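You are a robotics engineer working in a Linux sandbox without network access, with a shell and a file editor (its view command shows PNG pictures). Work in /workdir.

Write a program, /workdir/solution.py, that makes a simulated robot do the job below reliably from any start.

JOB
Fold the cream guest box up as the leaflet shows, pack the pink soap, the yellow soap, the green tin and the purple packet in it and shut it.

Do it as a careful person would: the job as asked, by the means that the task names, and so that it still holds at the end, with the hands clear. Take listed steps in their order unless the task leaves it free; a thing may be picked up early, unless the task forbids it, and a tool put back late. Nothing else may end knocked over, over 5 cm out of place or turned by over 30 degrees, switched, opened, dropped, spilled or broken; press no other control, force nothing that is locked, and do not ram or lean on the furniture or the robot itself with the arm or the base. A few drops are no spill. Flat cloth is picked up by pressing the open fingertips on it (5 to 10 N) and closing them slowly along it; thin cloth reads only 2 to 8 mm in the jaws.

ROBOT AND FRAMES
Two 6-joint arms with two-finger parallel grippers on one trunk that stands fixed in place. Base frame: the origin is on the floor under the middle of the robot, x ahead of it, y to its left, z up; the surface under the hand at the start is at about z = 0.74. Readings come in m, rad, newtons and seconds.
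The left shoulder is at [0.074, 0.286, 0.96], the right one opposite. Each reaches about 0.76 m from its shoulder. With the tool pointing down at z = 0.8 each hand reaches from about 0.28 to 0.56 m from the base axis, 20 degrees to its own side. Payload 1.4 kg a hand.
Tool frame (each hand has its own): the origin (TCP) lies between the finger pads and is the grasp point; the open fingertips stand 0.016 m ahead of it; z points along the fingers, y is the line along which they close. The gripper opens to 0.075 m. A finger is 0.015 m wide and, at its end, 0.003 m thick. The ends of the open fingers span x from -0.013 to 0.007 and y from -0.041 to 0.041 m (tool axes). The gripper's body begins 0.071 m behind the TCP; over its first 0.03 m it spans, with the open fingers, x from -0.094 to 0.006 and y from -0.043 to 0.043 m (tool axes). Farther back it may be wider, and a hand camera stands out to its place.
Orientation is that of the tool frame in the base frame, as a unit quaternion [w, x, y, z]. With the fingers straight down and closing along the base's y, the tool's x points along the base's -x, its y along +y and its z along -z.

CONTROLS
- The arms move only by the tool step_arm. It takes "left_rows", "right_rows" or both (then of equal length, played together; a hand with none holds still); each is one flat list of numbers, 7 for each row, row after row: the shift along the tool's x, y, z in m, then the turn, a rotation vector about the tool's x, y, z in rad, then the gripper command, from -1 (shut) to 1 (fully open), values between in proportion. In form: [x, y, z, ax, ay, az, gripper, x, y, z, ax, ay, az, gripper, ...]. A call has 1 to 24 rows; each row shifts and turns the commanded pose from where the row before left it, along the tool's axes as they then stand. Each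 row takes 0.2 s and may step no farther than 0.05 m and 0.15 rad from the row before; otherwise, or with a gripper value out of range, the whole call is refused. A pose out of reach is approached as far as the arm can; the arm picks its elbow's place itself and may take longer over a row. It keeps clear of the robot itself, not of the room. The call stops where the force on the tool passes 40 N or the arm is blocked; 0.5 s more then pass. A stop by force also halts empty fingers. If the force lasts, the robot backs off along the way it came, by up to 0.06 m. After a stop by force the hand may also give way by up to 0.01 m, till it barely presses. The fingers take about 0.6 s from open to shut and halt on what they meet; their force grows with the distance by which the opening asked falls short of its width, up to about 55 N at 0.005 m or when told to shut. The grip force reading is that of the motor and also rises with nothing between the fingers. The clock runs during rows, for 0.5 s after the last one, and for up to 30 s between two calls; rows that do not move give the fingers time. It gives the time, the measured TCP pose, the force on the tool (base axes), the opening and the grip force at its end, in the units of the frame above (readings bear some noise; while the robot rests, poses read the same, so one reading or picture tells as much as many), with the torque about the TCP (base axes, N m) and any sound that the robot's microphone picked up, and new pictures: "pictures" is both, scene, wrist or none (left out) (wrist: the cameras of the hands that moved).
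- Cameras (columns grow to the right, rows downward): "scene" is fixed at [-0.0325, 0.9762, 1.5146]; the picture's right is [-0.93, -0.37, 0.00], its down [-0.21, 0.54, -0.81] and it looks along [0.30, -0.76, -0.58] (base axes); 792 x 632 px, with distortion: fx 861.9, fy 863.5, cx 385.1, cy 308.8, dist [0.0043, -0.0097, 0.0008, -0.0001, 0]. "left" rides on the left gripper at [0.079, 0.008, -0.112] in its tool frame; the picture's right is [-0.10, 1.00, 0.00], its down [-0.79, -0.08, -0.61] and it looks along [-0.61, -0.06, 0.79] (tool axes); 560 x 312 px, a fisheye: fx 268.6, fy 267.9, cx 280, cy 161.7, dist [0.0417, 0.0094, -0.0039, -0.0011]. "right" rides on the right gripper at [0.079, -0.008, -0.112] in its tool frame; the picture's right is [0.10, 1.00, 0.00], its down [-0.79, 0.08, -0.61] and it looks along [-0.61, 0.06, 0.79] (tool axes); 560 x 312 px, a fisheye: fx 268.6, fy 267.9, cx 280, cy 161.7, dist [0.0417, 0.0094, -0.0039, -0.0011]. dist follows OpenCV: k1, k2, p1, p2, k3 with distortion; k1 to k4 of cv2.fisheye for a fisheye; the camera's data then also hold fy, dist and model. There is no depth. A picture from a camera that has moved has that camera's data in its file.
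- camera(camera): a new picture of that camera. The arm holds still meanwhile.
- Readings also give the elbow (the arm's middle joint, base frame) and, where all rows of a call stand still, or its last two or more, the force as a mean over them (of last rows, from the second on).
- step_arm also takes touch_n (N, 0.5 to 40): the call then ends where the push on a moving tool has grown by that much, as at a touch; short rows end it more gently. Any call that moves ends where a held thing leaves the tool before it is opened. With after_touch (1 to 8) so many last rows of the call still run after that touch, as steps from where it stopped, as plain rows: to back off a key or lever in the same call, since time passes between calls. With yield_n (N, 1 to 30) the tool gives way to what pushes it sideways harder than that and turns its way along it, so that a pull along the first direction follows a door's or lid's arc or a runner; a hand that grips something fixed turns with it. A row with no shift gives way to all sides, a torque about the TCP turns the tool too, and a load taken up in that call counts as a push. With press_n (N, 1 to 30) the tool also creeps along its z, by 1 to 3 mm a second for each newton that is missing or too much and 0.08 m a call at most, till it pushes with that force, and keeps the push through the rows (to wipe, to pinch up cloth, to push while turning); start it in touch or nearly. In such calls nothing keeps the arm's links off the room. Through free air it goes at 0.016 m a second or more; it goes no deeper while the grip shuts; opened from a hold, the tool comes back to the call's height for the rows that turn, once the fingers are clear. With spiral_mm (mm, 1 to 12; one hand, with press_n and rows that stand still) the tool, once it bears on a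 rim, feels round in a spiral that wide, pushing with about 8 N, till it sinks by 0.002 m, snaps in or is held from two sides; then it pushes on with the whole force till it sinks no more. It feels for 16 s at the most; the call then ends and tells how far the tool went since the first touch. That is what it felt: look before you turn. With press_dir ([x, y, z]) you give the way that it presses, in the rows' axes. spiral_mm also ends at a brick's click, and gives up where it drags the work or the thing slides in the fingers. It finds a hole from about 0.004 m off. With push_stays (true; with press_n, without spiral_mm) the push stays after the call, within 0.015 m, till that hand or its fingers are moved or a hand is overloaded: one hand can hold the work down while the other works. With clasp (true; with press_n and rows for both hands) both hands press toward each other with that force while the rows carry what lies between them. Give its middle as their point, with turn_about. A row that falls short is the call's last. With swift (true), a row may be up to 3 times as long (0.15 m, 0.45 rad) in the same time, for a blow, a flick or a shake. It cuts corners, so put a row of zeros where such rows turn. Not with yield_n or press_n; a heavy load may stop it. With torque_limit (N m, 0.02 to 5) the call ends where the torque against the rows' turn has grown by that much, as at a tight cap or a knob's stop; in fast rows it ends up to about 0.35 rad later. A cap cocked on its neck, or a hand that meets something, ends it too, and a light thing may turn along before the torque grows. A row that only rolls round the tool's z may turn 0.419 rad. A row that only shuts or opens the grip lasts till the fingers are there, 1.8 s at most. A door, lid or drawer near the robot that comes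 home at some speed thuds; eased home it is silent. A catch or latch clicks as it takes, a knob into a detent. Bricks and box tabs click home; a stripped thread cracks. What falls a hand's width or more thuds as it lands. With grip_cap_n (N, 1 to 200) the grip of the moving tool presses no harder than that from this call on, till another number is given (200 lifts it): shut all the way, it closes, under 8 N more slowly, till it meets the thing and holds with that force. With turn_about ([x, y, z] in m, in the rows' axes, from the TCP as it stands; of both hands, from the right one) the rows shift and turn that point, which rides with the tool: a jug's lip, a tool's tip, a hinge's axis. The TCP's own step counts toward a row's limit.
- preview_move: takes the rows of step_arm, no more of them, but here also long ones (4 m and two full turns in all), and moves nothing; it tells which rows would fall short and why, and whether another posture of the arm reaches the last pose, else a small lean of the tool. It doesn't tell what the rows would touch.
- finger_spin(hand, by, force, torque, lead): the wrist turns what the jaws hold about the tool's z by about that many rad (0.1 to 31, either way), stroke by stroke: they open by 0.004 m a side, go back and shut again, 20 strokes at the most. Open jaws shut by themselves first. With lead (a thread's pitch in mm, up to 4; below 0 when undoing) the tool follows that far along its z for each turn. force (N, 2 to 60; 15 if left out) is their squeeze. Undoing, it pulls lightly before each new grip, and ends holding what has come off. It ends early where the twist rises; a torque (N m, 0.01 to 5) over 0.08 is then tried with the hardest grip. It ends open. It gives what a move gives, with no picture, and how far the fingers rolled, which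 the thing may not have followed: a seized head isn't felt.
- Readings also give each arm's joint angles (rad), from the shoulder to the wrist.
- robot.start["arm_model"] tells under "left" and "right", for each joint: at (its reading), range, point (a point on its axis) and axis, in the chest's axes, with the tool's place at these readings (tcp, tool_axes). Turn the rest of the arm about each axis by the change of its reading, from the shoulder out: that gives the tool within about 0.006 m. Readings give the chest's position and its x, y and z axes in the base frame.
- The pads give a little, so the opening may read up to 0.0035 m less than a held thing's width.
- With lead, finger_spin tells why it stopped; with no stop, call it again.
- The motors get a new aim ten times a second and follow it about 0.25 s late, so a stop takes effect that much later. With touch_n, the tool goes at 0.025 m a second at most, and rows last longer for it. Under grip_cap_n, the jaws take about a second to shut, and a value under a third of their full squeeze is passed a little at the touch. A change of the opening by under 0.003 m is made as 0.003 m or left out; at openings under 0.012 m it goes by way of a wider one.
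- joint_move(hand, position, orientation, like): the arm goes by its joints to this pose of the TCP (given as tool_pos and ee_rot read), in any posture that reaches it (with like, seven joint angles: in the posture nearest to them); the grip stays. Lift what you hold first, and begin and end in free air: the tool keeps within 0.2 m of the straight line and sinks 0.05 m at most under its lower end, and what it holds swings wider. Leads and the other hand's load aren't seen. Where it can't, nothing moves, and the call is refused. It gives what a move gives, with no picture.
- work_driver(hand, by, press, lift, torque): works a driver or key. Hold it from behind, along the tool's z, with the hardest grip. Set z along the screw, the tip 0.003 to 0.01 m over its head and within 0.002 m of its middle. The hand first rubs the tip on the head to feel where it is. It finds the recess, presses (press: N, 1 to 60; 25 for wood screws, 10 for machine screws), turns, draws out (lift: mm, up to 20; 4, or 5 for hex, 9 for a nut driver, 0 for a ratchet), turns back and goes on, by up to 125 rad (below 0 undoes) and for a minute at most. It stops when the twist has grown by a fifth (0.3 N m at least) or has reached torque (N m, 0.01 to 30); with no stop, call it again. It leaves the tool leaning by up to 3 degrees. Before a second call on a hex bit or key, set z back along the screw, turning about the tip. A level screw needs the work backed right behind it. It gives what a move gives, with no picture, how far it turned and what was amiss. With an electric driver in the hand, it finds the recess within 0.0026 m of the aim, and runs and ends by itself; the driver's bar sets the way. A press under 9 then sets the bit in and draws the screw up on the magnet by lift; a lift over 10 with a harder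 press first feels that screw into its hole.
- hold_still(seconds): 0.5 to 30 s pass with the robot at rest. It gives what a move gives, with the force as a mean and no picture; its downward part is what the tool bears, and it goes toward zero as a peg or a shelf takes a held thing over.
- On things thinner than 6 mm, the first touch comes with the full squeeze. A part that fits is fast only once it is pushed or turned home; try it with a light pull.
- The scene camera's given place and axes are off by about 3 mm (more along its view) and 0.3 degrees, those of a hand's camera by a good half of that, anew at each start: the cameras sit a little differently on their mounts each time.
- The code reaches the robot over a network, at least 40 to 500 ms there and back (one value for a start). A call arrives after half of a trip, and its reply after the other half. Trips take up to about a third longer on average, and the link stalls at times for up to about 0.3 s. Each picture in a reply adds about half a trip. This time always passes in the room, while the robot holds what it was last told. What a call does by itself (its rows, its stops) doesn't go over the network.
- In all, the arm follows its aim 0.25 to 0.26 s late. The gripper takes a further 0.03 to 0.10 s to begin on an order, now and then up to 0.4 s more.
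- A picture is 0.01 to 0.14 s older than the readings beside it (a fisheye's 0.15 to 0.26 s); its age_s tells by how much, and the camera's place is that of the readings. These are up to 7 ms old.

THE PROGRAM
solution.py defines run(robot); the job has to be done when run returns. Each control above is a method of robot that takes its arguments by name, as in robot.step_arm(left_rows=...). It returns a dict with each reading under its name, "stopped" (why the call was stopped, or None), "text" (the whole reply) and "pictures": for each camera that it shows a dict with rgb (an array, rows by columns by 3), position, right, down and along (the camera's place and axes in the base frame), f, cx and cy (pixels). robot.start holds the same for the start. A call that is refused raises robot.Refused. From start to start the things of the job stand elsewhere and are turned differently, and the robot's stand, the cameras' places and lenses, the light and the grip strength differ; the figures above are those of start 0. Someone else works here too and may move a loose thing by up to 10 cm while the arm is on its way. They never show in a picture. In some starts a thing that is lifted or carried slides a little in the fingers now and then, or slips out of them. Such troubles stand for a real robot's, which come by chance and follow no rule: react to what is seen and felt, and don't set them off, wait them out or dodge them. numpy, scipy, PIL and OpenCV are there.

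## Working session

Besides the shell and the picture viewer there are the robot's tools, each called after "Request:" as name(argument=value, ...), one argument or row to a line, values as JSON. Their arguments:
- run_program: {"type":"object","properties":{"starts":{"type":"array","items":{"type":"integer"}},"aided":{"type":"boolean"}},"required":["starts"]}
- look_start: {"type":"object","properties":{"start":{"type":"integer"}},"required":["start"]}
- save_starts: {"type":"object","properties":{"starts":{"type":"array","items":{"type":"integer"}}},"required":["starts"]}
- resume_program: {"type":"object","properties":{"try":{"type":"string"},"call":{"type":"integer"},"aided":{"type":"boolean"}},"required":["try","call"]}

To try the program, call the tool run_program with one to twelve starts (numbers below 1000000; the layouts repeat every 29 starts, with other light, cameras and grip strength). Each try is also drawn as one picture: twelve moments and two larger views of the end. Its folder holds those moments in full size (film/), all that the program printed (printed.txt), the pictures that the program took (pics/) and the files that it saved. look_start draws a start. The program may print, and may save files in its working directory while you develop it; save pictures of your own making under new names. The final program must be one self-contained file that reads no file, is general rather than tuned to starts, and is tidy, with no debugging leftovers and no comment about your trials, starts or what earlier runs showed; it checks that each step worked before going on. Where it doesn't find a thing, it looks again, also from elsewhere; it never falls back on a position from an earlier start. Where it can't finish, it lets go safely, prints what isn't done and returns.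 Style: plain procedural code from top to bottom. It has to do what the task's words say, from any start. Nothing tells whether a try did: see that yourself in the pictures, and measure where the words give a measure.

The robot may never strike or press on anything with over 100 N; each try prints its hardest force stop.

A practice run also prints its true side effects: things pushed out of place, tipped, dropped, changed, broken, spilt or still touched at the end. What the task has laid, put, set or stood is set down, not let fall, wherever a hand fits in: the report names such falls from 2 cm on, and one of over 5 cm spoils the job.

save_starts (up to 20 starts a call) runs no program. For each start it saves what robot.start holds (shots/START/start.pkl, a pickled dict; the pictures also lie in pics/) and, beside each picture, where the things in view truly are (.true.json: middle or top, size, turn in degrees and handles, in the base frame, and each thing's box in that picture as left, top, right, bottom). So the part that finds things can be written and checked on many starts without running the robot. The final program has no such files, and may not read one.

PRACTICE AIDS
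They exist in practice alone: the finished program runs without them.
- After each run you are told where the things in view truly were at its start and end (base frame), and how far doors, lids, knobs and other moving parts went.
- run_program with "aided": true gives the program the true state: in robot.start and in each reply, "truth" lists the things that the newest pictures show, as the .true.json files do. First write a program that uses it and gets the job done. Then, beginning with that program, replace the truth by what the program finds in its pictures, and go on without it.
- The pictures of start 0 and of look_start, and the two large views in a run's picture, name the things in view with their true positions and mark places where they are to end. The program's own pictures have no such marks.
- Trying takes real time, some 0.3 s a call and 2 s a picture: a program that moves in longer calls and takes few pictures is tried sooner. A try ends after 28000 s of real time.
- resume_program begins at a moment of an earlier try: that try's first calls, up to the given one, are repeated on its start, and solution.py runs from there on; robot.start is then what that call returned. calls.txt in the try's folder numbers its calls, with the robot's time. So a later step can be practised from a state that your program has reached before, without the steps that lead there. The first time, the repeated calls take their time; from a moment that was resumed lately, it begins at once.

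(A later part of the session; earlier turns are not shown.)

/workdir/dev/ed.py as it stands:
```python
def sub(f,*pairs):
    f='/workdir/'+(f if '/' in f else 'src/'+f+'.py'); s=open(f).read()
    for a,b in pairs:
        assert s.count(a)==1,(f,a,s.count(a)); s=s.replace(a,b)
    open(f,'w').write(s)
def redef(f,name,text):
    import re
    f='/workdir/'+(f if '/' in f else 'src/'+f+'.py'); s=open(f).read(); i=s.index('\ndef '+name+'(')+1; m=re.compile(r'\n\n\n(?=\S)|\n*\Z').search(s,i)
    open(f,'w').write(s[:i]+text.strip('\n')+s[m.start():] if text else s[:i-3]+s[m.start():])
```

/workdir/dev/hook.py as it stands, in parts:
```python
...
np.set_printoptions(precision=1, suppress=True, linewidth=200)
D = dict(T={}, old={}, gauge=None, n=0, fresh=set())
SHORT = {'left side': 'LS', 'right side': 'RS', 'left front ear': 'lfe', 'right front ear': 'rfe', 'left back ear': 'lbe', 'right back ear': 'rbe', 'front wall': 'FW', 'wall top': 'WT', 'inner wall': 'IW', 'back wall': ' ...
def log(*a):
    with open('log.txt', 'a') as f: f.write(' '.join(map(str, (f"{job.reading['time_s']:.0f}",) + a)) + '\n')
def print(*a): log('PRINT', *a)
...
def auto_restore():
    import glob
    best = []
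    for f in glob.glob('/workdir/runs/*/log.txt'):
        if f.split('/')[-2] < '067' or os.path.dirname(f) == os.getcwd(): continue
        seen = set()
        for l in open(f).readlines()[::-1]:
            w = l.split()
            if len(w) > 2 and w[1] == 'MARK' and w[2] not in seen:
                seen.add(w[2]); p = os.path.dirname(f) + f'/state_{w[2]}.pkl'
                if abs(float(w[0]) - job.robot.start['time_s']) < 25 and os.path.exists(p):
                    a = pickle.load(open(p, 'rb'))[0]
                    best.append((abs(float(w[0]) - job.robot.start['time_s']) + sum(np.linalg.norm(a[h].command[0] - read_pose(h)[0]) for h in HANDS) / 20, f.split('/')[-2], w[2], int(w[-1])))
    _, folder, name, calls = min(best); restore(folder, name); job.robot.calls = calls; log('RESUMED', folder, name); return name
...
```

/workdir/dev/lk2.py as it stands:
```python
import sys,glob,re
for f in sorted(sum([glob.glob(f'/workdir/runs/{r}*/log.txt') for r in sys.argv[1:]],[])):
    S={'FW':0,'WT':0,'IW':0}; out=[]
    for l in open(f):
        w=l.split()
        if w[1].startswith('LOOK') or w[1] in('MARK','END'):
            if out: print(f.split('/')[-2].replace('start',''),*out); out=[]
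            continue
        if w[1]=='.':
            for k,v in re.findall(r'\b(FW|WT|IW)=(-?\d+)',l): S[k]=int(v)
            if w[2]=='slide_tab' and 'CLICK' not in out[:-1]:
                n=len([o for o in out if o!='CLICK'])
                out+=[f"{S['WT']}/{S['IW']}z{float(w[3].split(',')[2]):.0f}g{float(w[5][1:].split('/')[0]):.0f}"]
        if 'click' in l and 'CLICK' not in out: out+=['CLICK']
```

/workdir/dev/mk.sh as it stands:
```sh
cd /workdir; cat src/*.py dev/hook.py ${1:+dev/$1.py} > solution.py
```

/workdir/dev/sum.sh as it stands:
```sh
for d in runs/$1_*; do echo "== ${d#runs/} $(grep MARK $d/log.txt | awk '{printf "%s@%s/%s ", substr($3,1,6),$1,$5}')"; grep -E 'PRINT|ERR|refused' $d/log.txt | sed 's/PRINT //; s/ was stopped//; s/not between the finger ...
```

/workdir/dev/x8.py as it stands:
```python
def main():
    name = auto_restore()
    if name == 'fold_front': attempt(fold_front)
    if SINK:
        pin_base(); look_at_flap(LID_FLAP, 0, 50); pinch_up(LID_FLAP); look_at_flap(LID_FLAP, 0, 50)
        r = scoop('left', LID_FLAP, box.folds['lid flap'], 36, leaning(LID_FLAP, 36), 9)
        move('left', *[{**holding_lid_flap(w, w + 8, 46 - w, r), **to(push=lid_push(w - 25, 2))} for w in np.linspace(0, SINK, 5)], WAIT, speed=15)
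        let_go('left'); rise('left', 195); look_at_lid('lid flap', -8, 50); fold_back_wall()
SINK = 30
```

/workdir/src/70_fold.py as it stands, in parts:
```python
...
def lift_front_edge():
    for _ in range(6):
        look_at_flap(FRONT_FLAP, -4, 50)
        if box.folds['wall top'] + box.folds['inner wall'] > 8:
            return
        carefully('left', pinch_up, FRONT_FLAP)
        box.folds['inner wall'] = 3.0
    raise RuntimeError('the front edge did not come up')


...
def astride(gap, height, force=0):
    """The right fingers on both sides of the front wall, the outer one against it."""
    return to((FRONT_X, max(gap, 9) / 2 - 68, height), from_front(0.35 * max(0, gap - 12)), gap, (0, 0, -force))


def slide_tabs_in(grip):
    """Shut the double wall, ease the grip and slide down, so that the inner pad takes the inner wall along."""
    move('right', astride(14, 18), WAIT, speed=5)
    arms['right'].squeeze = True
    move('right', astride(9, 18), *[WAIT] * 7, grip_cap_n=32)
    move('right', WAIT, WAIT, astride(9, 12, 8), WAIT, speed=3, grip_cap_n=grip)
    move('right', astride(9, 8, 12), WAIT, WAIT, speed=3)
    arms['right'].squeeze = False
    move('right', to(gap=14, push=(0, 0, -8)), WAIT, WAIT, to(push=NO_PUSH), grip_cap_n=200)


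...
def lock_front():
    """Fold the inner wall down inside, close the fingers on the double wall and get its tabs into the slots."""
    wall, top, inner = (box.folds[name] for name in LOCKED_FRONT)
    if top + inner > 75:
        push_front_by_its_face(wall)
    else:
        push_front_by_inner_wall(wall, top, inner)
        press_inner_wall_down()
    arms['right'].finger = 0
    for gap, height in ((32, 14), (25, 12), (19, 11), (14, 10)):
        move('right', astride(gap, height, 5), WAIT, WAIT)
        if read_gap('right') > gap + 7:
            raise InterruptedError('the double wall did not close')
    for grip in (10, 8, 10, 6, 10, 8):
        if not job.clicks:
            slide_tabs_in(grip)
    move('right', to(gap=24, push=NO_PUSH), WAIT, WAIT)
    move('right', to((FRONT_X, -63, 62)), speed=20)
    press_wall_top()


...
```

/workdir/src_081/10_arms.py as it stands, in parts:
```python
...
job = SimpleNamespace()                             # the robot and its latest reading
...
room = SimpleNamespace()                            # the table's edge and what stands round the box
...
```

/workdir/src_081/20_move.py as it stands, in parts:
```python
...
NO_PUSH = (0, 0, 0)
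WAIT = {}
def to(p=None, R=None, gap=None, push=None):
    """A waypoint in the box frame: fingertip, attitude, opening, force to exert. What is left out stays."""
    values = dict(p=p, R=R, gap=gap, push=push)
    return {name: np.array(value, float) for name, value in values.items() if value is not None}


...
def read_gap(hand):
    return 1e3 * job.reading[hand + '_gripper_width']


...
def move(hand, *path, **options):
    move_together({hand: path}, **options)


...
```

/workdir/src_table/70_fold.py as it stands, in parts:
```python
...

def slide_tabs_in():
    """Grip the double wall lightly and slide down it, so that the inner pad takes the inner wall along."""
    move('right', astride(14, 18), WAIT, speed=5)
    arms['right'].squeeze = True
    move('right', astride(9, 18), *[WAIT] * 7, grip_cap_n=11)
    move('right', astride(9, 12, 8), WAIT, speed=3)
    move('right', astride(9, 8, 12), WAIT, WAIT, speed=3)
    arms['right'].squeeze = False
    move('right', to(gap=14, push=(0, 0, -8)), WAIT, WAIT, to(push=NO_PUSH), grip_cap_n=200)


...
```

```bash
cd /workdir && python3 dev/lk2.py 077 078 080 | cut -c1-200; sed -n '/MARK lock_front/,$p' runs/082_start189/log.txt | head -28 | cut -c1-120
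```

```text
078_187 74/96z3g15 74/96z2g15 74/96z3g15 74/96z3g15 74/98z2g15 74/98z3g15 74/98z3g15 74/98z3g15 74/98z3g15 74/98z2g15
078_187 73/98z2g15 73/99z3g14 70/104z3g12 70/104z4g12 70/104z3g14 70/104z15g14 70/111z16g9 70/108z16g9 80/101z16g9 CLICK 80/99z3g14
078_189 78/101z14g14 79/101z14g9 79/101z15g9 79/101z15g9 CLICK 82/97z4g14
078_190 74/97z4g15 74/97z5g15 74/98z5g15 74/98z4g15 70/106z4g14 70/106z14g14 70/110z14g9 70/110z14g9 75/105z13g9 77/102z4g14 CLICK
078_191 73/98z5g15 73/98z5g14 73/98z4g14 73/100z5g14 73/105z5g14 75/103z15g14 78/103z15g9 CLICK 80/101z15g9
078_193 72/101z6g14 70/108z7g10 70/108z6g10 70/108z6g10 70/104z5g14 70/101z13g14 70/110z13g9 70/110z13g9 78/102z12g9 78/99z6g14 CLICK
078_194 78/101z15g14 80/101z16g9 80/101z16g9 80/101z15g9 CLICK 81/98z4g14
078_195 72/101z5g14 70/110z7g9 70/110z7g9 75/106z7g9 75/103z4g14 75/103z13g14 78/103z13g9 78/103z14g9 78/103z14g9 80/100z4g14 CLICK
078_196 71/103z4g13 71/110z5g9 71/110z5g9 71/110z5g9 71/110z3g14 71/102z7g14 71/110z8g9 71/110z7g9 80/101z6g9 80/101z4g14 CLICK
078_197 72/100z5g15 70/110z7g9 71/109z8g9 CLICK 80/100z7g9
078_199 72/100z6g15 72/109z6g9 72/108z6g9 76/105z6g9 76/102z5g14 76/102z16g14 78/102z16g9 78/102z16g9 78/102z17g9 80/99z6g14 CLICK
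078_201 71/102z5g14 71/109z6g9 71/109z5g9 71/109z4g9 74/104z5g14 74/104z18g14 76/104z19g9 76/104z18g9 78/102z17g9 80/100z5g14 CLICK
078_202 71/105z13g14 71/110z13g9 73/107z13g9 CLICK 80/100z12g9
080_187 75/96z2g15 75/96z2g15 75/96z3g15 75/96z3g15 75/96z2g15 73/98z2g15 73/98z2g15 73/98z2g15 73/98z3g15 73/98z2g15
080_187 52/121z5g14 59/121z6g9 60/119z6g9 60/119z5g9 58/113z2g14 58/113z6g14 58/120z7g9 58/120z8g9 60/120z7g9 60/114z4g14
080_187 52/120z5g13 59/120z6g9 59/120z7g9 59/120z7g9 59/117z2g14 59/114z7g14 59/119z8g9 59/119z8g9 61/119z8g9 58/113z2g14
080_187 52/121z5g14 59/121z6g9 59/120z6g9 59/120z6g9 59/114z3g14 57/114z6g14 59/120z6g9 59/120z7g9 59/120z7g9 59/116z2g14
080_187 51/121z5g14 58/121z6g9 60/121z7g9 60/119z6g9 58/113z3g14 58/113z7g14 58/120z7g9 58/120z8g9 60/120z8g9 60/116z2g14
080_187 52/120z5g13 58/120z4g8 58/120z6g8 58/120z6g8 58/114z2g15 56/114z8g14 58/121z11g8 58/121z12g8 58/121z12g8
080_187 52/120z5g14 59/120z6g9 59/120z6g9 61/120z6g9 58/114z4g14 58/114z6g14 58/120z7g9 59/120z8g9 59/120z8g9 59/115z2g14
080_187 52/120z5g14 59/120z6g9 59/120z6g9 59/120z6g9 59/113z3g14 58/113z7g14 59/120z9g9 59/120z10g9 59/120z10g9 59/116z3g14
080_187 52/120z6g14 58/120z6g8 58/120z6g8 58/120z6g8 58/113z2g14 58/113z6g14 58/120z6g8 58/120z7g8 60/120z7g8 58/114z2g14
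080_187 52/120z5g14 59/120z6g9 59/120z7g9 59/120z7g9 59/114z2g14 59/114z8g14 59/120z11g8 59/120z12g8 59/120z12g8 59/115z2g14
080_187 52/121z5g14 59/121z6g9 60/119z6g9 60/119z5g9 58/113z3g14 58/113z7g14 58/120z7g9 58/120z8g9 60/120z8g9 60/114z2g14
080_187 50/120z2g14 58/121z3g8 58/121z4g8 58/121z4g8 58/116z2g15 56/115z8g14 59/121z8g9 59/121z8g9 59/121z9g9 59/116z2g14
080_187 52/120z3g13 59/120z3g9 59/120z4g8 59/120z4g8 59/117z3g12 57/114z6g14 59/120z8g8 59/120z8g8 59/120z9g8 59/114z3g15
080_187 52/120z3g13 59/120z4g9 59/120z4g9 61/120z3g9 59/113z4g14 57/113z9g14 60/120z9g9 60/120z10g9 60/120z10g9 60/113z4g14
080_187 51/120z4g13 59/120z4g9 59/120z5g9 59/120z5g9 59/114z2g14 57/114z7g14 59/120z10g9 59/120z10g9 59/120z10g9 59/115z2g14
080_187 52/120z6g14 58/120z7g9 58/120z7g9 61/120z7g9 58/113z3g14 58/113z7g14 58/120z8g9 58/120z9g9 60/120z9g9 60/113z3g14
080_187 52/121z6g14 59/121z7g9 59/121z7g9 61/119z7g9 58/114z3g14 58/114z7g14 58/120z8g9 60/120z9g9 60/120z9g9 60/117z2g14
080_187 52/120z5g13 59/120z5g8 59/120z5g8 59/120z6g8 59/114z2g15 56/114z8g14 58/121z8g9 58/121z9g9 58/121z9g9 58/114z3g14
080_187 52/120z4g13 58/120z4g8 58/120z5g8 58/120z5g8 58/112z4g15 58/114z7g14 58/120z8g9 58/120z8g9 58/120z8g9 60/117z2g14
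080_187 52/121z6g14 59/121z6g9 59/121z7g9 61/119z7g9 61/112z3g14 58/112z6g14 58/120z8g9 58/120z8g9 60/120z8g9 60/114z3g14
080_187 50/120z6g15 59/120z6g9 59/120z6g9 59/119z6g9 59/116z2g14 59/114z8g14 59/120z9g9 59/120z9g9 59/120z9g9 59/115z3g14
080_189 70/108z16g14 70/110z17g9 70/110z17g9 70/110z17g9 70/108z5g14 70/101z10g14 70/108z10g10 70/108z10g10 70/108z10g10 70/103z4g14
080_189 69/106z4g12 69/109z7g10 72/109z8g9 79/102z7g9 79/100z6g14 79/100z12g14 CLICK 79/100z12g9
080_190 75/95z5g16 75/96z5g15 75/96z5g15 75/96z5g15 75/96z5g15 75/96z5g15 75/96z5g15 75/96z5g15 75/96z5g15 73/96z5g15
080_190 74/97z5g15 74/97z5g15 74/97z5g15 74/97z5g15 74/97z5g15 72/100z10g14 70/107z10g10 70/107z10g10 70/107z8g10 70/104z5g14
080_190 74/104z16g14 76/104z16g9 76/104z16g9 79/101z16g9 79/101z5g14 79/99z16g14 CLICK 81/99z16g9
080_191 73/97z4g15 73/97z4g15 73/97z4g15 73/97z4g15 73/97z4g15 73/97z4g15 73/99z4g15 73/99z4g14 73/99z4g14 73/108z5g14 CLICK
648 MARK lock_front call 345
657 . push_fron r:-10.0,-120.9,56.0 F-0,-1,1 g41.8/0  
660 . push_fron r:-8.4,-39.7,39.6 F0,-1,4 g45.0/1  LS=89 lfe=95 rfe=90 FW=88 WT=91 IW=10
662 . press_inn r:-8.0,-41.9,31.5 F0,2,7 g42.5/2  RS=90 lfe=92 WT=98 IW=20
664 . press_inn r:-8.7,-45.1,26.4 F2,3,6 g39.6/2  IW=36
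665 . press_inn r:-9.4,-49.1,16.1 F-1,-1,7 g36.7/1  lfe=90 IW=57
667 . lock_fron r:-14.1,-54.2,3.8 F1,2,2 g31.3/3  WT=96 IW=48
667    !! s ['stopped in row 2 (right hand): the held thing left the tool']
672 . lock_fron r:-14.5,-56.9,3.5 F1,2,1 g23.4/11  IW=60
673 . lock_fron r:-14.5,-57.6,3.4 F-1,-3,4 g22.3/34  WT=93 IW=65
675 . lock_fron r:-14.4,-61.0,4.5 F0,-1,3 g15.5/17  LS=88 WT=75 IW=95
675    !! s ['stopped in row 3 (right hand): the held thing left the tool']
680 . slide_tab r:-11.2,-63.0,16.0 F1,-0,-0 g13.7/0  RS=88 WT=70 IW=108
683 . slide_tab r:-10.9,-65.1,16.3 F-1,-2,0 g8.6/39  FW=90 IW=110
685 . slide_tab r:-11.4,-64.2,16.8 F-2,-0,8 g8.6/39  
686 . slide_tab r:-11.3,-63.7,16.9 F-0,-1,16 g8.6/39  
688 . slide_tab r:-12.2,-63.0,5.1 F-4,-4,2 g14.0/2  IW=102
690 . slide_tab r:-11.9,-63.7,6.8 F1,-1,-3 g14.0/2  
692 . slide_tab r:-12.2,-65.2,7.2 F-1,-1,-0 g8.6/38  IW=110
694 . slide_tab r:-12.5,-64.8,8.0 F0,-0,8 g8.6/39  
696 . slide_tab r:-13.0,-64.2,7.7 F-4,-3,15 g8.6/38  
698 . slide_tab r:-12.6,-65.7,4.8 F-1,1,1 g13.7/0  IW=108
700 . slide_tab r:-13.3,-63.6,6.9 F-1,-1,-3 g13.7/2  IW=103
702 . slide_tab r:-13.6,-65.0,7.2 F1,3,-0 g8.6/38  IW=109
704 . slide_tab r:-13.7,-64.5,7.8 F-0,-1,6 g8.6/39  
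706 . slide_tab r:-13.7,-64.0,8.0 F-1,-1,13 g8.6/39  
708 . slide_tab r:-13.1,-66.3,4.4 F0,0,1 g13.7/0  
709 . slide_tab r:-13.5,-63.5,7.1 F-0,0,-3 g14.0/2  IW=102
```

```bash
cd /workdir && cat > dev/lk3.py <<'E'
import sys,glob,re
for f in sorted(sum([glob.glob(f'/workdir/runs/{r}*/log.txt') for r in sys.argv[1:]],[])):
    S={'FW':0,'WT':0,'IW':0}; out=[]
    for l in open(f):
        w=l.split()
        if w[1].startswith('LOOK') or w[1] in('MARK','END'):
            if out: print(f.split('/')[-2].replace('start',''),*out); out=[]
            continue
        if w[1]=='.':
            for k,v in re.findall(r'\b(FW|WT|IW)=(-?\d+)',l): S[k]=int(v)
            if w[2] in('slide_tab','press_wal') and 'CLICK' not in out[:-1]:
                out+=[('P' if w[2][0]=='p' else '')+f"{S['WT']}/{S['IW']}z{float(w[3].split(',')[2]):.0f}g{float(w[5][1:].split('/')[0]):.0f}/{w[5].split('/')[1]}F{w[4].split(',')[2]}"]
        if 'click' in l and 'CLICK' not in out: out+=['CLICK']
        if out and 'force on the tool' in l and 'PRINT' not in l: out+=['STOP']
E
python3 dev/lk3.py 081 | cut -c1-520; python3 dev/lk3.py 078_start19 | cut -c1-300
```

```text
081_170 70/106z12g14/0F1 70/106z18g14/0F-1 70/111z19g9/11F1 CLICK 81/100z17g9/12F15
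081_178 73/97z4g15/9F-6 73/99z5g15/7F-9 STOP
081_178 P70/106z45g0/44F20 P70/106z85g0/44F-1
081_178 P70/106z45g0/44F18 P70/106z86g0/44F-0
081_178 P70/104z45g0/44F20 P70/104z86g0/44F-1
081_178 P57/68z43g0/44F18 P57/62z86g0/44F1
081_178 72/100z3g14/5F-5 72/98z18g14/2F-3 72/101z18g12/9F2 69/111z18g9/34F2 72/101z10g14/2F-1 72/101z9g14/2F-2 72/101z13g14/1F-1 70/106z13g11/6F-0 70/106z4g11/7F13 70/106z4g11/7F13 70/106z3g14/1F-1 70/100z15g14/2F-1 70/100z15g14/2F-1 70/104z15g12/7F-0 STOP
081_178 71/103z6g13/3F-4 71/103z10g13/3F-4 71/107z11g10/8F-0 71/107z9g10/8F12 71/107z9g10/7F9 71/104z3g15/0F3 71/102z7g14/1F-1 71/99z15g14/2F-2 71/103z15g12/7F1 71/110z15g9/32F2 72/100z11g14/2F1 72/100z11g14/2F-0 72/100z12g14/2F-3 70/110z12g8/35F-0 70/110z12g8/36F22 70/110z12g8/35F14 70/105z3g14/0F1 70/105z15g14/0F-1 70/105z15g14/0F-0 70/110z15g9/12F-0 CLICK 82/99z3g9/13F24
081_180 74/97z4g15/10F-7 74/97z6g14/7F-9 74/97z5g15/8F-2 70/110z5g9/29F-4 70/107z8g14/0F-0 70/102z8g14/2F-3 70/100z13g14/2F-2 70/104z12g12/8F0 70/110z12g9/29F1 73/98z12g14/2F-2 73/98z12g14/3F0 73/98z12g14/2F-2 70/110z12g9/22F0 70/110z12g9/22F20 70/110z12g9/22F12 70/108z4g14/0F3 70/103z6g14/1F-2 71/100z15g14/2F-2 70/107z15g11/7F0 STOP
081_180 CLICK P83/96z43g0/36F17
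081_184 70/101z13g15/3F-2 72/101z15g13/3F-3 70/110z15g9/18F-0 70/110z14g9/18F15 70/110z14g9/19F15 70/104z5g14/0F0 70/104z15g14/0F-0 70/100z15g14/2F0 70/107z15g10/7F0 70/107z7g11/8F13 70/107z7g10/8F11 70/101z5g15/2F1 70/103z6g13/6F-6 70/104z11g13/2F-3 70/110z11g9/22F-1 72/108z10g9/21F19 72/108z10g9/22F12 70/108z4g14/0F-0 70/102z8g14/1F-2 72/100z14g14/2F-2 70/103z14g12/7F2 70/110z14g9/28F0 70/101z15g13/7F-2 70/101z15g13/6F-0 70/101z14g13/6F0 70/110z15g9/23F-0 CLICK 80/100z7g9/24F27
081_187 74/98z2g15/9F-6 74/95z17g14/2F-3 74/98z17g13/9F2 69/111z17g9/32F1 72/100z16g12/4F0 72/100z16g12/5F3 72/100z17g12/4F2 70/107z16g10/7F0 70/107z10g10/9F15 70/107z9g10/9F12 70/107z2g14/1F-0 70/104z6g12/4F-3 70/104z8g12/3F-4 70/107z10g11/7F0 70/107z3g11/8F17 70/107z2g11/8F10 70/107z3g14/1F-1 70/101z8g14/1F-2 72/98z14g14/2F-2 70/104z14g12/8F1 STOP
081_187 70/103z3g13/3F-4 70/100z18g13/3F-2 69/111z18g9/12F1 80/101z18g9/13F15 CLICK 80/101z17g9/12F16
081_189 72/100z5g14/3F-4 72/100z8g14/2F-4 70/108z8g10/8F-0 70/108z7g10/7F11 70/108z6g10/6F10 71/101z4g14/0F-0 71/101z9g13/6F-3 71/103z10g13/4F-5 70/110z10g9/38F1 70/110z11g9/38F16 70/110z10g9/38F12 70/106z4g14/0F3 70/106z12g14/0F-2 70/106z15g14/0F-1 70/106z16g12/8F2 STOP
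081_189 72/100z4g14/3F-3 72/100z9g14/3F-4 70/110z10g9/14F1 70/110z10g9/15F12 72/108z10g9/14F13 74/105z4g14/0F0 74/105z13g14/0F-2 74/105z17g14/0F-1 76/105z16g9/14F2 CLICK 80/101z17g9/15F20
081_190 71/104z14g14/0F-1 71/104z14g14/1F-1 71/110z14g9/8F0 CLICK 80/100z12g9/8F13
081_208 71/105z16g14/0F-2 71/105z16g14/0F-0 71/110z16g9/12F-0 79/101z14g9/13F13 CLICK 79/101z14g9/14F13
081_217 75/96z3g15/8F-8 74/96z6g15/7F-9 74/96z4g15/7F-3 71/110z4g9/31F-2 71/103z6g14/1F-1 71/101z6g14/1F-0 71/99z15g14/2F-4 71/103z15g12/7F2 69/111z15g9/33F-0 69/101z10g15/4F1 71/101z10g13/5F-2 71/101z10g13/4F-4 71/110z11g9/18F0 73/107z9g9/20F19 73/107z10g9/20F11 77/101z5g14/0F-0 77/101z19g14/0F0 77/101z17g14/0F1 77/101z17g9/11F-1 CLICK 83/98z1g9/12F20
081_221 70/106z16g14/0F0 70/106z16g14/0F-1 70/110z16g9/12F0 CLICK 80/100z14g9/13F14
081_227 74/96z4g15/8F-7 74/97z6g15/7F-9 74/97z4g15/7F-4 71/109z4g9/29F-4 71/108z4g14/1F-0 71/102z6g15/1F-0 71/104z10g12/4F-4 71/110z11g9/31F-0 71/110z12g9/30F15 71/110z12g9/31F12 71/105z3g14/2F-1 71/102z4g14/2F-2 71/100z15g14/2F-2 71/103z15g12/7F3 71/111z15g9/29F2 72/100z11g14/2F-1 72/100z11g14/2F-1 72/100z14g14/2F-2 69/108z14g10/7F1 CLICK 80/100z4g9/10F24
081_229 73/98z5g15/8F-6 73/98z7g14/7F-9 73/98z6g14/8F-2 71/110z6g9/36F-3 76/103z6g15/0F-1 76/103z12g15/0F-1 76/103z17g15/0F-1 76/103z17g9/10F2 CLICK 80/100z13g9/11F16
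078_190 74/97z4g15/11F-6 74/97z5g15/9F-4 74/98z5g15/9F5 74/98z4g15/9F10 70/106z4g14/0F-1 70/106z14g14/0F-1 70/110z14g9/13F1 70/110z14g9/14F8 75/105z13g9/14F14 77/102z4g14/0F0 CLICK P84/95z43g0/41F18
078_191 73/98z5g15/8F-6 73/98z5g14/8F-5 73/98z4g14/8F7 73/100z5g14/8F10 73/105z5g14/0F-0 75/103z15g14/0F-1 78/103z15g9/11F0 CLICK 80/101z15g9/11F11
078_193 72/101z6g14/3F-3 70/108z7g10/8F-3 70/108z6g10/10F8 70/108z6g10/9F12 70/104z5g14/0F1 70/101z13g14/2F-2 70/110z13g9/13F0 70/110z13g9/12F8 78/102z12g9/13F14 78/99z6g14/0F-1 CLICK P81/99z7g0/38F7
078_194 78/101z15g14/0F-1 80/101z16g9/19F0 80/101z16g9/19F11 80/101z15g9/19F14 CLICK 81/98z4g14/0F2
078_195 72/101z5g14/3F0 70/110z7g9/14F-5 70/110z7g9/13F5 75/106z7g9/14F12 75/103z4g14/0F2 75/103z13g14/1F-0 78/103z13g9/23F-0 78/103z14g9/24F9 78/103z14g9/24F15 80/100z4g14/0F3 CLICK P86/93z44g0/45F17
078_196 71/103z4g13/2F-2 71/110z5g9/20F0 71/110z5g9/20F6 71/110z5g9/20F11 71/110z3g14/0F2 71/102z7g14/1F-2 71/110z8g9/10F-0 71/110z7g9/9F4 80/101z6g9/10F10 80/101z4g14/0F-2 CLICK P86/93z42g0/38F18
078_197 72/100z5g15/3F-3 70/110z7g9/9F-3 71/109z8g9/10F5 CLICK 80/100z7g9/9F12
078_199 72/100z6g15/2F-2 72/109z6g9/10F-4 72/108z6g9/9F5 76/105z6g9/9F11 76/102z5g14/0F0 76/102z16g14/0F-1 78/102z16g9/22F-0 78/102z16g9/22F11 78/102z17g9/23F15 80/99z6g14/0F1 CLICK P87/92z45g0/41F17
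```

```bash
cd /workdir && grep -h "slide_tab" runs/07[5-8]*/log.txt runs/08*/log.txt | grep -o " g[0-9.]*/[0-9]*" | sed 's/ g//; s/\// /' | awk '$1<9.9{k=int($2/3)*3; n[k]++; s[k]+=$1; if(!(k in lo)||$1<lo[k])lo[k]=$1; if($1>hi[k])hi[k]=$1} END{for(k in n) print k, n[k], s[k]/n[k], lo[k], hi[k]}' | sort -n; echo; grep -h "lock_fron" runs/07[5-8]*/log.txt runs/081*/log.txt | grep -o " g1[3-7][0-9.]*/[0-9]*" | sed 's/ g//; s/\// /' | sort -n | awk '{printf "%s/%s ", $1,$2}'; cat dev/ed.py
```

```text
6 24 9.15833 8.9 9.8
9 76 9.125 8.9 9.7
12 77 9.12078 8.8 9.4
15 11 9.10909 9.0 9.4
18 45 8.86667 8.6 9.2
21 41 8.7122 8.6 9.0
24 13 8.86154 8.4 9.0
27 19 8.65789 8.4 9.0
30 23 8.71304 8.4 9.0
33 20 8.525 8.4 8.8
36 20 8.545 8.4 8.6
39 10 8.54 8.4 8.6

13.2/3 13.2/3 13.3/13 13.3/3 13.6/0 13.6/0 13.6/0 13.6/4 13.7/0 13.7/5 13.9/3 13.9/6 14.0/0 14.0/0 14.0/4 14.1/0 14.1/0 14.1/2 14.1/5 14.3/0 14.3/0 14.3/0 14.3/2 14.3/3 14.3/5 14.3/9 14.4/0 14.4/0 14.4/2 14.4/2 14.4/3 14.5/0 14.5/0 14.6/2 14.6/3 14.6/3 14.6/8 14.6/8 14.8/6 15.0/8 15.1/11 15.2/0 15.3/10 15.3/11 15.3/12 15.4/11 15.5/10 15.5/21 15.5/7 15.6/10 15.7/10 16.0/20 16.1/15 16.3/19 16.3/19 16.4/20 16.5/15 16.5/23 16.7/20 16.7/21 17.3/1 17.3/1 17.3/2 17.4/2 17.7/2 17.7/4 def sub(f,*pairs):
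    f='/workdir/'+(f if '/' in f else 'src/'+f+'.py'); s=open(f).read()
    for a,b in pairs:
        assert s.count(a)==1,(f,a,s.count(a)); s=s.replace(a,b)
    open(f,'w').write(s)
def redef(f,name,text):
    import re
    f='/workdir/'+(f if '/' in f else 'src/'+f+'.py'); s=open(f).read(); i=s.index('\ndef '+name+'(')+1; m=re.compile(r'\n\n\n(?=\S)|\n*\Z').search(s,i)
    open(f,'w').write(s[:i]+text.strip('\n')+s[m.start():] if text else s[:i-3]+s[m.start():])
```

```bash
cd /workdir && export OMP_NUM_THREADS=1 OPENBLAS_NUM_THREADS=1 && python3 - <<'E'
exec(open('dev/ed.py').read())
redef('70_fold','slide_tabs_in','''
def slide_tabs_in():
    """Shut the double wall with a light grip and slide down it, so that the inner pad takes the inner wall along."""
    move('right', astride(14, 18), WAIT, speed=5)
    move('right', astride(8, 18), *[WAIT] * 5)
    if read_gap('right') < 9.8:
        force = min(job.reading['right_gripper_force'] + 3, 20)
        move('right', astride(8, 12, 0.6 * force), WAIT, astride(8, 8, force), WAIT, WAIT, speed=3)
    move('right', to(push=(0, 0, -8)), to(gap=14), WAIT, WAIT, to(push=NO_PUSH))
''')
sub('70_fold',("""    for grip in (10, 8, 10, 6, 10, 8):
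        if not job.clicks:
            slide_tabs_in(grip)
""","""    for _ in range(6):
        if not job.clicks:
            slide_tabs_in()
"""))
sub('dev/hook.py',("if f.split('/')[-2] < '067'","if f.split('/')[-2] < OLDEST"),("D = dict(T={}","OLDEST = '081'\nD = dict(T={}"))
sub('dev/x8.py',("    if name == 'fold_front'","    if not hasattr(room, 'folding_place'): room.folding_place = room.work_place\n    if name == 'fold_front'"))
E
sh dev/mk.sh x8
```

```text
(no output)
```

Request:
resume_program(
  try="081_start189",
  call=292,
  aided=true,
)

```text
start 189: the program ran to its end; ended at 831 s after 150 calls; force stops 0; side effects: guest box roll is still touched; picture: runs/083_start189/film.png
truly, at the start (base frame, m): cream guest box middle [0.442, 0.07, 0.741], turned 33.0 degrees; pink soap middle [0.506, -0.255, 0.756], turned 87.0 degrees; cream guest box inside top [0.441, 0.071, 0.743], turned 33.0 degrees; yellow soap middle [0.51, -0.171, 0.756], turned 87.0 degrees; green tin middle [0.43, -0.251, 0.755], turned 87.0 degrees; purple packet middle [0.434, -0.167, 0.756], turned 87.0 degrees; cherry wood tray middle [0.47, -0.211, 0.746], turned 87.0 degrees; cream guest box left back ear middle [0.307, 0.085, 0.741], turned to 0.0 degrees (shut 90.0, open 0.0); cream guest box left side middle [0.352, 0.012, 0.741], turned to 0.0 degrees (shut 90.0, open 0.0); cream guest box left lid wing middle [0.269, 0.161, 0.741], turned to 0.0 degrees (shut 90.0, open 0.0); cream guest box left front ear middle [0.399, -0.061, 0.741], turned to -0.0 degrees (shut 90.0, open 0.0); cream guest box back wall middle [0.395, 0.142, 0.741], turned to -0.0 degrees (shut 90.0, open 0.0); cream guest box lid middle [0.352, 0.211, 0.741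], turned to 0.0 degrees (shut 90.0, open 0.0); cream guest box front wall middle [0.488, -0.003, 0.741], turned to -0.0 degrees (shut 90.0, open 0.0); cream guest box wall top middle [0.5, -0.023, 0.741], turned to -0.0 degrees (shut 90.0, open 0.0); cream guest box inner wall middle [0.513, -0.041, 0.741], turned to 0.0 degrees (shut 90.0, open 0.0)
truly, at the end (base frame, m): cream guest box middle [0.377, 0.146, 0.742], turned 3.0 degrees; pink soap middle [0.506, -0.255, 0.756], turned 87.0 degrees; cream guest box inside top [0.377, 0.147, 0.743], turned 3.0 degrees; yellow soap middle [0.51, -0.171, 0.756], turned 87.0 degrees; green tin middle [0.43, -0.251, 0.755], turned 87.0 degrees; purple packet middle [0.434, -0.167, 0.756], turned 87.0 degrees; cream guest box inner wall middle [0.38, 0.086, 0.761], turned to 84.8 degrees (shut 90.0, open 0.0); cream guest box front wall middle [0.38, 0.079, 0.761], turned to 89.3 degrees (shut 90.0, open 0.0); cream guest box wall top middle [0.38, 0.082, 0.78], turned to 94.1 degrees (shut 90.0, open 0.0); cream guest box right side middle [0.463, 0.149, 0.761], turned to 89.6 degrees (shut 90.0, open 0.0); cream guest box back wall middle [0.373, 0.225, 0.756], turned to 46.7 degrees (shut 90.0, open 0.0); cream guest box right back ear middle [0.438, 0.213, 0.761], turned to 87.3 degrees (shut 90.0, open 0.0); cream guest box left front ear middle [0.317, 0.079, 0.761], turned to 89.5 degrees (shut 90.0, open 0.0); cream guest box left side middle [0.29, 0.141, 0.761], turned to 89.6 degrees (shut 90.0, open 0.0); cream guest box left back ear middle [0.31, 0.207, 0.761], turned to 87.2 degrees (shut 90.0, open 0.0); cream guest box lid flap middle [0.368, 0.331, 0.873], turned to 2.6 degrees (shut 90.0, open 0.0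)
truly, parts that move: cream guest box left back ear turns from 90 (shut) to 0 (open) degrees: 0 at the start, 0 to 90.1 on the way, 87.2 at the end; cream guest box left side turns from 90 (shut) to 0 (open) degrees: 0 at the start, 0 to 90.3 on the way, 89.6 at the end; cream guest box left lid wing turns from 90 (shut) to 0 (open) degrees: 0 at the start, 0 to 0.1 on the way, 0.1 at the end; cream guest box left front ear turns from 90 (shut) to 0 (open) degrees: -0 at the start, -0 to 95.5 on the way, 89.5 at the end; cream guest box back wall turns from 90 (shut) to 0 (open) degrees: -0 at the start, -0 to 90.7 on the way, 46.7 at the end; cream guest box lid turns from 90 (shut) to 0 (open) degrees: 0 at the start, -2.1 to 13.8 on the way, 0.7 at the end; cream guest box front wall turns from 90 (shut) to 0 (open) degrees: -0 at the start, -0.1 to 90.5 on the way, 89.3 at the end; cream guest box wall top turns from 90 (shut) to 0 (open) degrees: -0 at the start, -0.1 to 98.3 on the way, 94.1 at the end
```

```bash
cd /workdir && python3 dev/lk.py 083; python3 dev/lk3.py 083; sh dev/sum.sh 083; grep -E "LOOK|PRINT|raise_b" runs/083_start189/log.txt | tail -14 | cut -c1-160
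```

```text
083_189 34/37/7 | 89/98/56 z17 | 89/96/47 z4 | 89/71/102 z5 g14.0/3 | slide CLICK
083_189 71/102z6g14/2F-3 70/110z6g9/25F-1 70/110z7g9/26F19 70/108z4g14/0F2 70/108z11g14/0F-2 70/110z11g9/9F0 CLICK 80/101z11g9/10F14
== 083_start189 fold_f@564/293 lock_f@647/344 fold_b@786/423 
581 LOOK23 378,144,3 e-0.2,0.6,0.0 678/0.81/58  WT=1(-0)
602 LOOK24 376,146,3 e-0.0,0.6,0.0 663/0.81/37  WT=11(11)
614 LOOK25 378,147,3 e-1.3,-0.5,0.2 650/0.75/32  FW=1(0) WT=6 IW=6(2)
647 LOOK26 379,147,3 e-1.2,0.3,0.2 635/0.68/27  FW=30(34) WT=37(37) IW=9(7)
717 LOOK27 378,143,4 e-1.8,0.6,-0.2 541/0.79/99 
736 LOOK28 379,143,3 e-1.7,0.3,-0.0 427/0.71/50  fl=2(0)
757 LOOK29 380,142,3 e-2.2,1.4,-0.2 414/0.70/72  fl=15(18)
786 LOOK30 379,142,4 e-0.6,0.6,-0.2 560/0.70/42  WT=88(94) IW=91(85) BW=6(6) LID=-2(-2) fl=23
792 LOOK31 379,143,3 e-0.3,0.1,0.5 357/0.58/59  WT=88(94) IW=91(85) fl=23(22)
813 . raise_bac l:-0.1,29.6,169.0 F0,4,-3 g2.9/12  lbe=90 rbe=90 BW=91 LID=14 fl=-9
826 . raise_bac l:-0.1,195.7,174.6 F-3,-2,-1 g19.8/0  lbe=87 rbe=87 BW=47 LID=1 fl=3
829 LOOK32 382,141,3 e-1.5,2.4,0.4 485/0.67/43  WT=88(94) IW=91(85) BW=46(47) LID=3 fl=-3(3)
```

```bash
cd /workdir && sed -i 's/SINK = 30/SINK = 46/' dev/x8.py && sh dev/mk.sh x8
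```

```text
(no output)
```

Request:
resume_program(
  try="081_start187",
  call=275,
  aided=true,
)

```text
start 187: the program ran to its end; ended at 711 s after 152 calls; force stops 0; side effects: guest box is still touched; guest box roll is still touched; picture: runs/084_start187/film.png
truly, at the start (base frame, m): cream guest box middle [0.391, 0.182, 0.741], turned -30.0 degrees; pink soap middle [0.397, -0.226, 0.756], turned 19.0 degrees; cream guest box inside top [0.391, 0.184, 0.743], turned -30.0 degrees; yellow soap middle [0.476, -0.199, 0.756], turned 19.0 degrees; green tin middle [0.372, -0.154, 0.755], turned 19.0 degrees; purple packet middle [0.451, -0.127, 0.756], turned 19.0 degrees; cherry wood tray middle [0.424, -0.177, 0.746], turned 19.0 degrees; cream guest box left front ear middle [0.255, 0.16, 0.741], turned to -0.0 degrees (shut 90.0, open 0.0); cream guest box inner wall middle [0.324, 0.069, 0.741], turned to 0.0 degrees (shut 90.0, open 0.0); cream guest box wall top middle [0.335, 0.088, 0.741], turned to -0.0 degrees (shut 90.0, open 0.0); cream guest box front wall middle [0.347, 0.108, 0.741], turned to -0.0 degrees (shut 90.0, open 0.0); cream guest box left side middle [0.299, 0.236, 0.741], turned to 0.0 degrees (shut 90.0, open 0.0); cream guest box right front ear middle [0.438, 0.053, 0.741], turned to -0.0 degrees (shut 90.0, open 0.0); cream guest box left back ear middle [0.342, 0.31, 0.741], turned to 0.0 degrees (shut 90.0, open 0.0); cream guest box right side middle [0.482, 0.129, 0.741], turned to 0.0 degrees (shut 90.0, open 0.0); cream guest box back wall middle [0.434, 0.257, 0.741], turned to -0.0 degrees (shut 90.0, open 0.0)
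truly, at the end (base frame, m): cream guest box middle [0.374, 0.136, 0.741], turned 1.0 degrees; pink soap middle [0.397, -0.226, 0.756], turned 19.0 degrees; cream guest box inside top [0.374, 0.138, 0.743], turned 1.0 degrees; yellow soap middle [0.476, -0.199, 0.756], turned 19.0 degrees; green tin middle [0.372, -0.154, 0.755], turned 19.0 degrees; purple packet middle [0.451, -0.127, 0.756], turned 19.0 degrees; cream guest box inner wall middle [0.375, 0.077, 0.761], turned to 86.7 degrees (shut 90.0, open 0.0); cream guest box front wall middle [0.375, 0.069, 0.761], turned to 89.2 degrees (shut 90.0, open 0.0); cream guest box wall top middle [0.375, 0.073, 0.78], turned to 92.3 degrees (shut 90.0, open 0.0); cream guest box right side middle [0.46, 0.138, 0.761], turned to 89.2 degrees (shut 90.0, open 0.0); cream guest box back wall middle [0.372, 0.216, 0.756], turned to 47.1 degrees (shut 90.0, open 0.0); cream guest box right back ear middle [0.436, 0.202, 0.761], turned to 87.2 degrees (shut 90.0, open 0.0); cream guest box left front ear middle [0.313, 0.071, 0.761], turned to 89.5 degrees (shut 90.0, open 0.0); cream guest box left side middle [0.287, 0.134, 0.761], turned to 89.2 degrees (shut 90.0, open 0.0); cream guest box left back ear middle [0.308, 0.199, 0.761], turned to 87.3 degrees (shut 90.0, open 0.0); cream guest box lid flap middle [0.369, 0.314, 0.879], turned to 1.7 degrees (shut 90.0, open 0.0)
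truly, parts that move: cream guest box left front ear turns from 90 (shut) to 0 (open) degrees: -0 at the start, -13.2 to 147 on the way, 89.5 at the end; cream guest box inner wall turns from 90 (shut) to 0 (open) degrees: 0 at the start, -1.2 to 110.7 on the way, 86.7 at the end; cream guest box wall top turns from 90 (shut) to 0 (open) degrees: -0 at the start, -0.1 to 97.1 on the way, 92.3 at the end; cream guest box front wall turns from 90 (shut) to 0 (open) degrees: -0 at the start, -1.6 to 90 on the way, 89.2 at the end; cream guest box left side turns from 90 (shut) to 0 (open) degrees: 0 at the start, 0 to 142.5 on the way, 89.2 at the end; cream guest box right front ear turns from 90 (shut) to 0 (open) degrees: -0 at the start, -20.4 to 146.6 on the way, 89.5 at the end; cream guest box left back ear turns from 90 (shut) to 0 (open) degrees: 0 at the start, -13.6 to 146.6 on the way, 87.3 at the end; cream guest box right side turns from 90 (shut) to 0 (open) degrees: 0 at the start, 0 to 145.2 on the way, 89.2 at the end
```

Request:
resume_program(
  try="081_start178",
  call=312,
  aided=true,
)

```text
start 178: the program ran to its end; ended at 848 s after 139 calls; force stops 1, the hardest at 40 N; side effects: guest box is still touched; guest box roll is still touched; picture: runs/085_start178/film.png
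truly, at the start (base frame, m): cream guest box middle [0.478, 0.199, 0.741], turned -18.0 degrees; pink soap middle [0.398, -0.18, 0.756], turned 12.0 degrees; cream guest box inside top [0.479, 0.201, 0.743], turned -18.0 degrees; yellow soap middle [0.48, -0.163, 0.756], turned 12.0 degrees; green tin middle [0.383, -0.105, 0.755], turned 12.0 degrees; purple packet middle [0.465, -0.088, 0.756], turned 12.0 degrees; cream guest box left front ear middle [0.351, 0.148, 0.741], turned to -0.0 degrees (shut 90.0, open 0.0); cream guest box left side middle [0.377, 0.232, 0.741], turned to 0.0 degrees (shut 90.0, open 0.0); damp guest towel middle [0.502, -0.622, 0.775], its own corners [[0.593, -0.591, 0.763], [0.494, -0.536, 0.763], [0.344, -0.714, 0.763], [0.599, -0.728, 0.764]], 49% lying open; cream guest box front wall middle [0.452, 0.117, 0.741], turned to -0.0 degrees (shut 90.0, open 0.0); cream guest box left back ear middle [0.404, 0.313, 0.741], turned to 0.0 degrees (shut 90.0, open 0.0); cream guest box wall top middle [0.445, 0.095, 0.741], turned to -0.0 degrees (shut 90.0, open 0.0); muddy handkerchief middle [0.147, -0.582, 0.761], its own corners [[0.267, -0.502, 0.761], [0.074, -0.462, 0.761], [0.033, -0.657, 0.761], [0.226, -0.697, 0.761]], 100% lying open; cream guest box inner wall middle [0.438, 0.074, 0.741], turned to 0.0 degrees (shut 90.0, open 0.0); cream guest box back wall middle [0.505, 0.281, 0.741], turned to -0.0 degrees (shut 90.0, open 0.0); cream guest box left lid wing middle [0.439, 0.39, 0.741], turned to 0.0 degrees (shut 90.0, open 0.0)
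truly, at the end (base frame, m): cream guest box middle [0.388, 0.137, 0.742], turned 1.0 degrees; pink soap middle [0.398, -0.18, 0.756], turned 12.0 degrees; cream guest box inside top [0.388, 0.138, 0.743], turned 1.0 degrees; yellow soap middle [0.48, -0.163, 0.756], turned 12.0 degrees; green tin middle [0.383, -0.105, 0.755], turned 12.0 degrees; purple packet middle [0.465, -0.088, 0.756], turned 12.0 degrees; cream guest box inner wall middle [0.39, 0.077, 0.761], turned to 85.9 degrees (shut 90.0, open 0.0); cream guest box front wall middle [0.39, 0.07, 0.761], turned to 89.2 degrees (shut 90.0, open 0.0); cream guest box wall top middle [0.39, 0.073, 0.78], turned to 93.1 degrees (shut 90.0, open 0.0); cream guest box right side middle [0.475, 0.139, 0.761], turned to 89.4 degrees (shut 90.0, open 0.0); cream guest box back wall middle [0.386, 0.217, 0.756], turned to 47.2 degrees (shut 90.0, open 0.0); cream guest box right back ear middle [0.451, 0.202, 0.761], turned to 87.8 degrees (shut 90.0, open 0.0); cream guest box left front ear middle [0.327, 0.072, 0.761], turned to 89.5 degrees (shut 90.0, open 0.0); cream guest box left side middle [0.301, 0.134, 0.761], turned to 89.4 degrees (shut 90.0, open 0.0); cream guest box left back ear middle [0.322, 0.199, 0.761], turned to 87.2 degrees (shut 90.0, open 0.0); cream guest box lid flap middle [0.383, 0.314, 0.88], turned to 1.0 degrees (shut 90.0, open 0.0)
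truly, parts that move: cream guest box left front ear turns from 90 (shut) to 0 (open) degrees: -0 at the start, -13.9 to 147.3 on the way, 89.5 at the end; cream guest box left side turns from 90 (shut) to 0 (open) degrees: 0 at the start, 0 to 142.7 on the way, 89.4 at the end; cream guest box front wall turns from 90 (shut) to 0 (open) degrees: -0 at the start, -2.3 to 89.9 on the way, 89.2 at the end; cream guest box left back ear turns from 90 (shut) to 0 (open) degrees: 0 at the start, -14.2 to 146.3 on the way, 87.2 at the end; cream guest box wall top turns from 90 (shut) to 0 (open) degrees: -0 at the start, -0.4 to 98.3 on the way, 93.1 at the end; cream guest box inner wall turns from 90 (shut) to 0 (open) degrees: 0 at the start, -2.4 to 109.5 on the way, 85.9 at the end; cream guest box back wall turns from 90 (shut) to 0 (open) degrees: -0 at the start, -0.2 to 90.7 on the way, 47.2 at the end; cream guest box left lid wing turns from 90 (shut) to 0 (open) degrees: 0 at the start, 0 to 0.2 on the way, 0.2 at the end
```

```bash
cd /workdir && python3 dev/lk.py 084 085; python3 dev/lk3.py 084 085; sh dev/sum.sh 084; sh dev/sum.sh 085; for r in 084 085; do grep -h -E "LOOK|PRINT|raise_b" runs/${r}_*/log.txt | tail -7 | cut -c1-160; done
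```

```text
084_187 32/37/7 | 88/97/53 z16 | 88/97/46 z9 | 90/76/92 z7 g16.2/18 | slide CLICK
085_178 35/36/2 | 89/98/58 z14 | 89/94/50 z3 | 89/75/94 z4 g16.0/20 | slide CLICK
084_187 76/95z7g15/11F-7 69/111z7g9/28F-6 69/111z9g9/28F21 69/108z2g14/0F1 71/102z7g14/2F-2 71/110z8g9/8F0 78/103z8g9/8F10 CLICK 80/98z3g14/0F0
085_178 75/96z3g15/9F-7 71/110z4g9/22F-6 72/108z4g9/22F20 74/106z3g14/0F0 74/103z16g14/1F-2 77/103z16g9/9F-1 CLICK 81/100z15g10/10F14
== 084_start187 fold_f@474/275 lock_f@564/339 fold_b@679/413 
== 085_start178 fold_f@597/312 lock_f@678/362 fold_b@812/437 
620 LOOK27 372,145,2 e-1.6,-1.0,-0.3 550/0.76/99 
637 LOOK28 373,143,2 e-2.6,0.4,-0.2 391/0.63/60  fl=1
655 LOOK29 372,141,2 e0.4,1.7,-0.0 487/0.73/44  fl=18(18)
679 LOOK30 371,143,2 e0.5,-0.4,-0.1 489/0.64/43  BW=11(11) LID=-1(-2) fl=16
695 . raise_bac l:1.2,26.2,172.4 F-0,3,-0 g2.2/58  rbe=90 BW=91 LID=16 fl=-12
708 . raise_bac l:-0.0,193.6,171.9 F1,-1,-1 g20.0/0 box2,-2,-1 rbe=87 BW=47 fl=2
710 LOOK31 375,140,2 e-1.1,1.1,-1.0 453/0.63/51  BW=46(47) LID=7 fl=-3(2)
743 LOOK29 384,145,2 e0.7,-0.7,0.0 440/0.72/99 
762 LOOK30 385,146,2 e-0.2,-1.1,0.1 307/0.65/32  fl=2(0)
783 LOOK31 385,145,2 e-0.2,-0.6,-0.1 340/0.68/44  fl=20(19)
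812 LOOK32 387,143,2 e-0.8,0.7,-0.2 444/0.74/7  BW=9(11) LID=-0(-2) fl=19
830 . raise_bac l:1.3,28.0,169.8 F-2,3,-2 g2.4/26  rbe=90 BW=91 LID=16 fl=-11
844 . raise_bac l:-0.4,194.5,171.6 F-1,-2,-1 g20.4/0  lbe=87 rbe=88 BW=47 fl=1
846 LOOK33 387,142,1 e0.4,1.9,-0.3 380/0.68/12  WT=88(93) IW=91(86) BW=44(47) LID=9 fl=-6(1)
```

```bash
cd /workdir && grep -n -B3 "force on the tool" runs/085_start178/log.txt | cut -c1-160; echo; for d in runs/081_*; do grep -H -B1 "force on the tool" $d/log.txt | grep -v PRINT | grep " \. " | cut -c1-110; done; grep -h "PRINT" runs/07[5-8]*/log.txt runs/08[01]*/log.txt | cut -d' ' -f3- | sed 's/row [0-9]*//; s/at [0-9.]* N//' | cut -c1-110 | sort | uniq -c | sort -rn | head -30
```

```text
runs/081_start178/log.txt-187 . scoop l:-131.4,-0.6,10.2 F-1,-0,2 g27.9/0  
runs/081_start178/log.txt-708 . slide_tab r:-13.9,-62.5,5.1 F1,2,-9 g14.6/7  IW=99
runs/081_start178/log.txt-866 . slide_tab r:-12.9,-62.8,15.2 F0,-1,-0 g11.9/7 box2,2,0 IW=104
runs/081_start180/log.txt-747 . slide_tab r:-15.3,-64.3,14.8 F0,0,0 g10.8/7  WT=70 IW=107
runs/081_start187/log.txt-607 . slide_tab r:-14.5,-61.2,14.3 F-1,-1,1 g11.6/8 box1,4,0 WT=70 IW=104
runs/081_start187/log.txt-639 . lock_fron r:-14.4,-52.0,2.0 F1,2,1 g33.5/2 box-0,2,-0 lfe=89 FW=86 WT=64 IW=77
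runs/081_start189/log.txt-705 . slide_tab r:-12.4,-66.0,16.5 F-0,-1,2 g11.9/8 box1,-3,1 
     47 the box is folded, packed and shut
     30 overbend was stopped: the left lid wing is not between the fingers
     24 raise_front was stopped: out of reach
     22 turn_up was stopped: the left lid wing is not between the fingers
     14 turn_up was stopped: the right side is not between the fingers
      7 turn_up was stopped: the left side is not between the fingers
      7 turn_up was stopped: stopped in  (left hand): the force on the tool passed its limit  (the readings are from a
      6 lock_front was stopped: stopped in  (right hand): the force on the tool passed its limit  (the readings are fr
      5 lock_front was stopped: stopped in  (left hand): the force on the tool passed its limit  (the readings are fro
      4 pack was stopped: the yellow soap has been moved
      4 fold_front is begun again: the tabs of the front wall did not lock
      3 twist_wing was stopped: the left lid wing is not between the fingers
      3 turn_up was stopped: the right lid wing is not between the fingers
      3 shutting was stopped: the lid is not where its flap can be tucked in
      3 pack was stopped: the pink soap has been moved
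      3 fold_wing is begun again: the left lid wing does not stay upright
      2 shutting was stopped: the lid flap does not go in
      2 pack_thing is begun again: the green tin was not found
      2 pack was stopped: the yellow soap is not between the fingers
      2 pack was stopped: the green tin is not between the fingers
      2 not done: folding the box, packing it, shutting it (the tabs of the front wall did not lock)
      1 the right hand is caught: stopped in  (left hand): the force on the tool passed its limit  (the readings are f
      1 pack was stopped: the pink soap is not between the fingers
      1 pack was stopped: the green tin has been moved
      1 not done: packing it, shutting it (the green tin was not found)
      1 not done: folding the box, packing it, shutting it (the left lid wing does not stay upright)
      1 not done: folding the box, packing it, shutting it (the left lid wing did not come up)
      1 lock_front was stopped: the double wall did not close
      1 fold_wing is begun again: the left lid wing did not come up
      1 fold_front is begun again: stopped in  (left hand): the force on the tool passed its limit  (the readings are 
```

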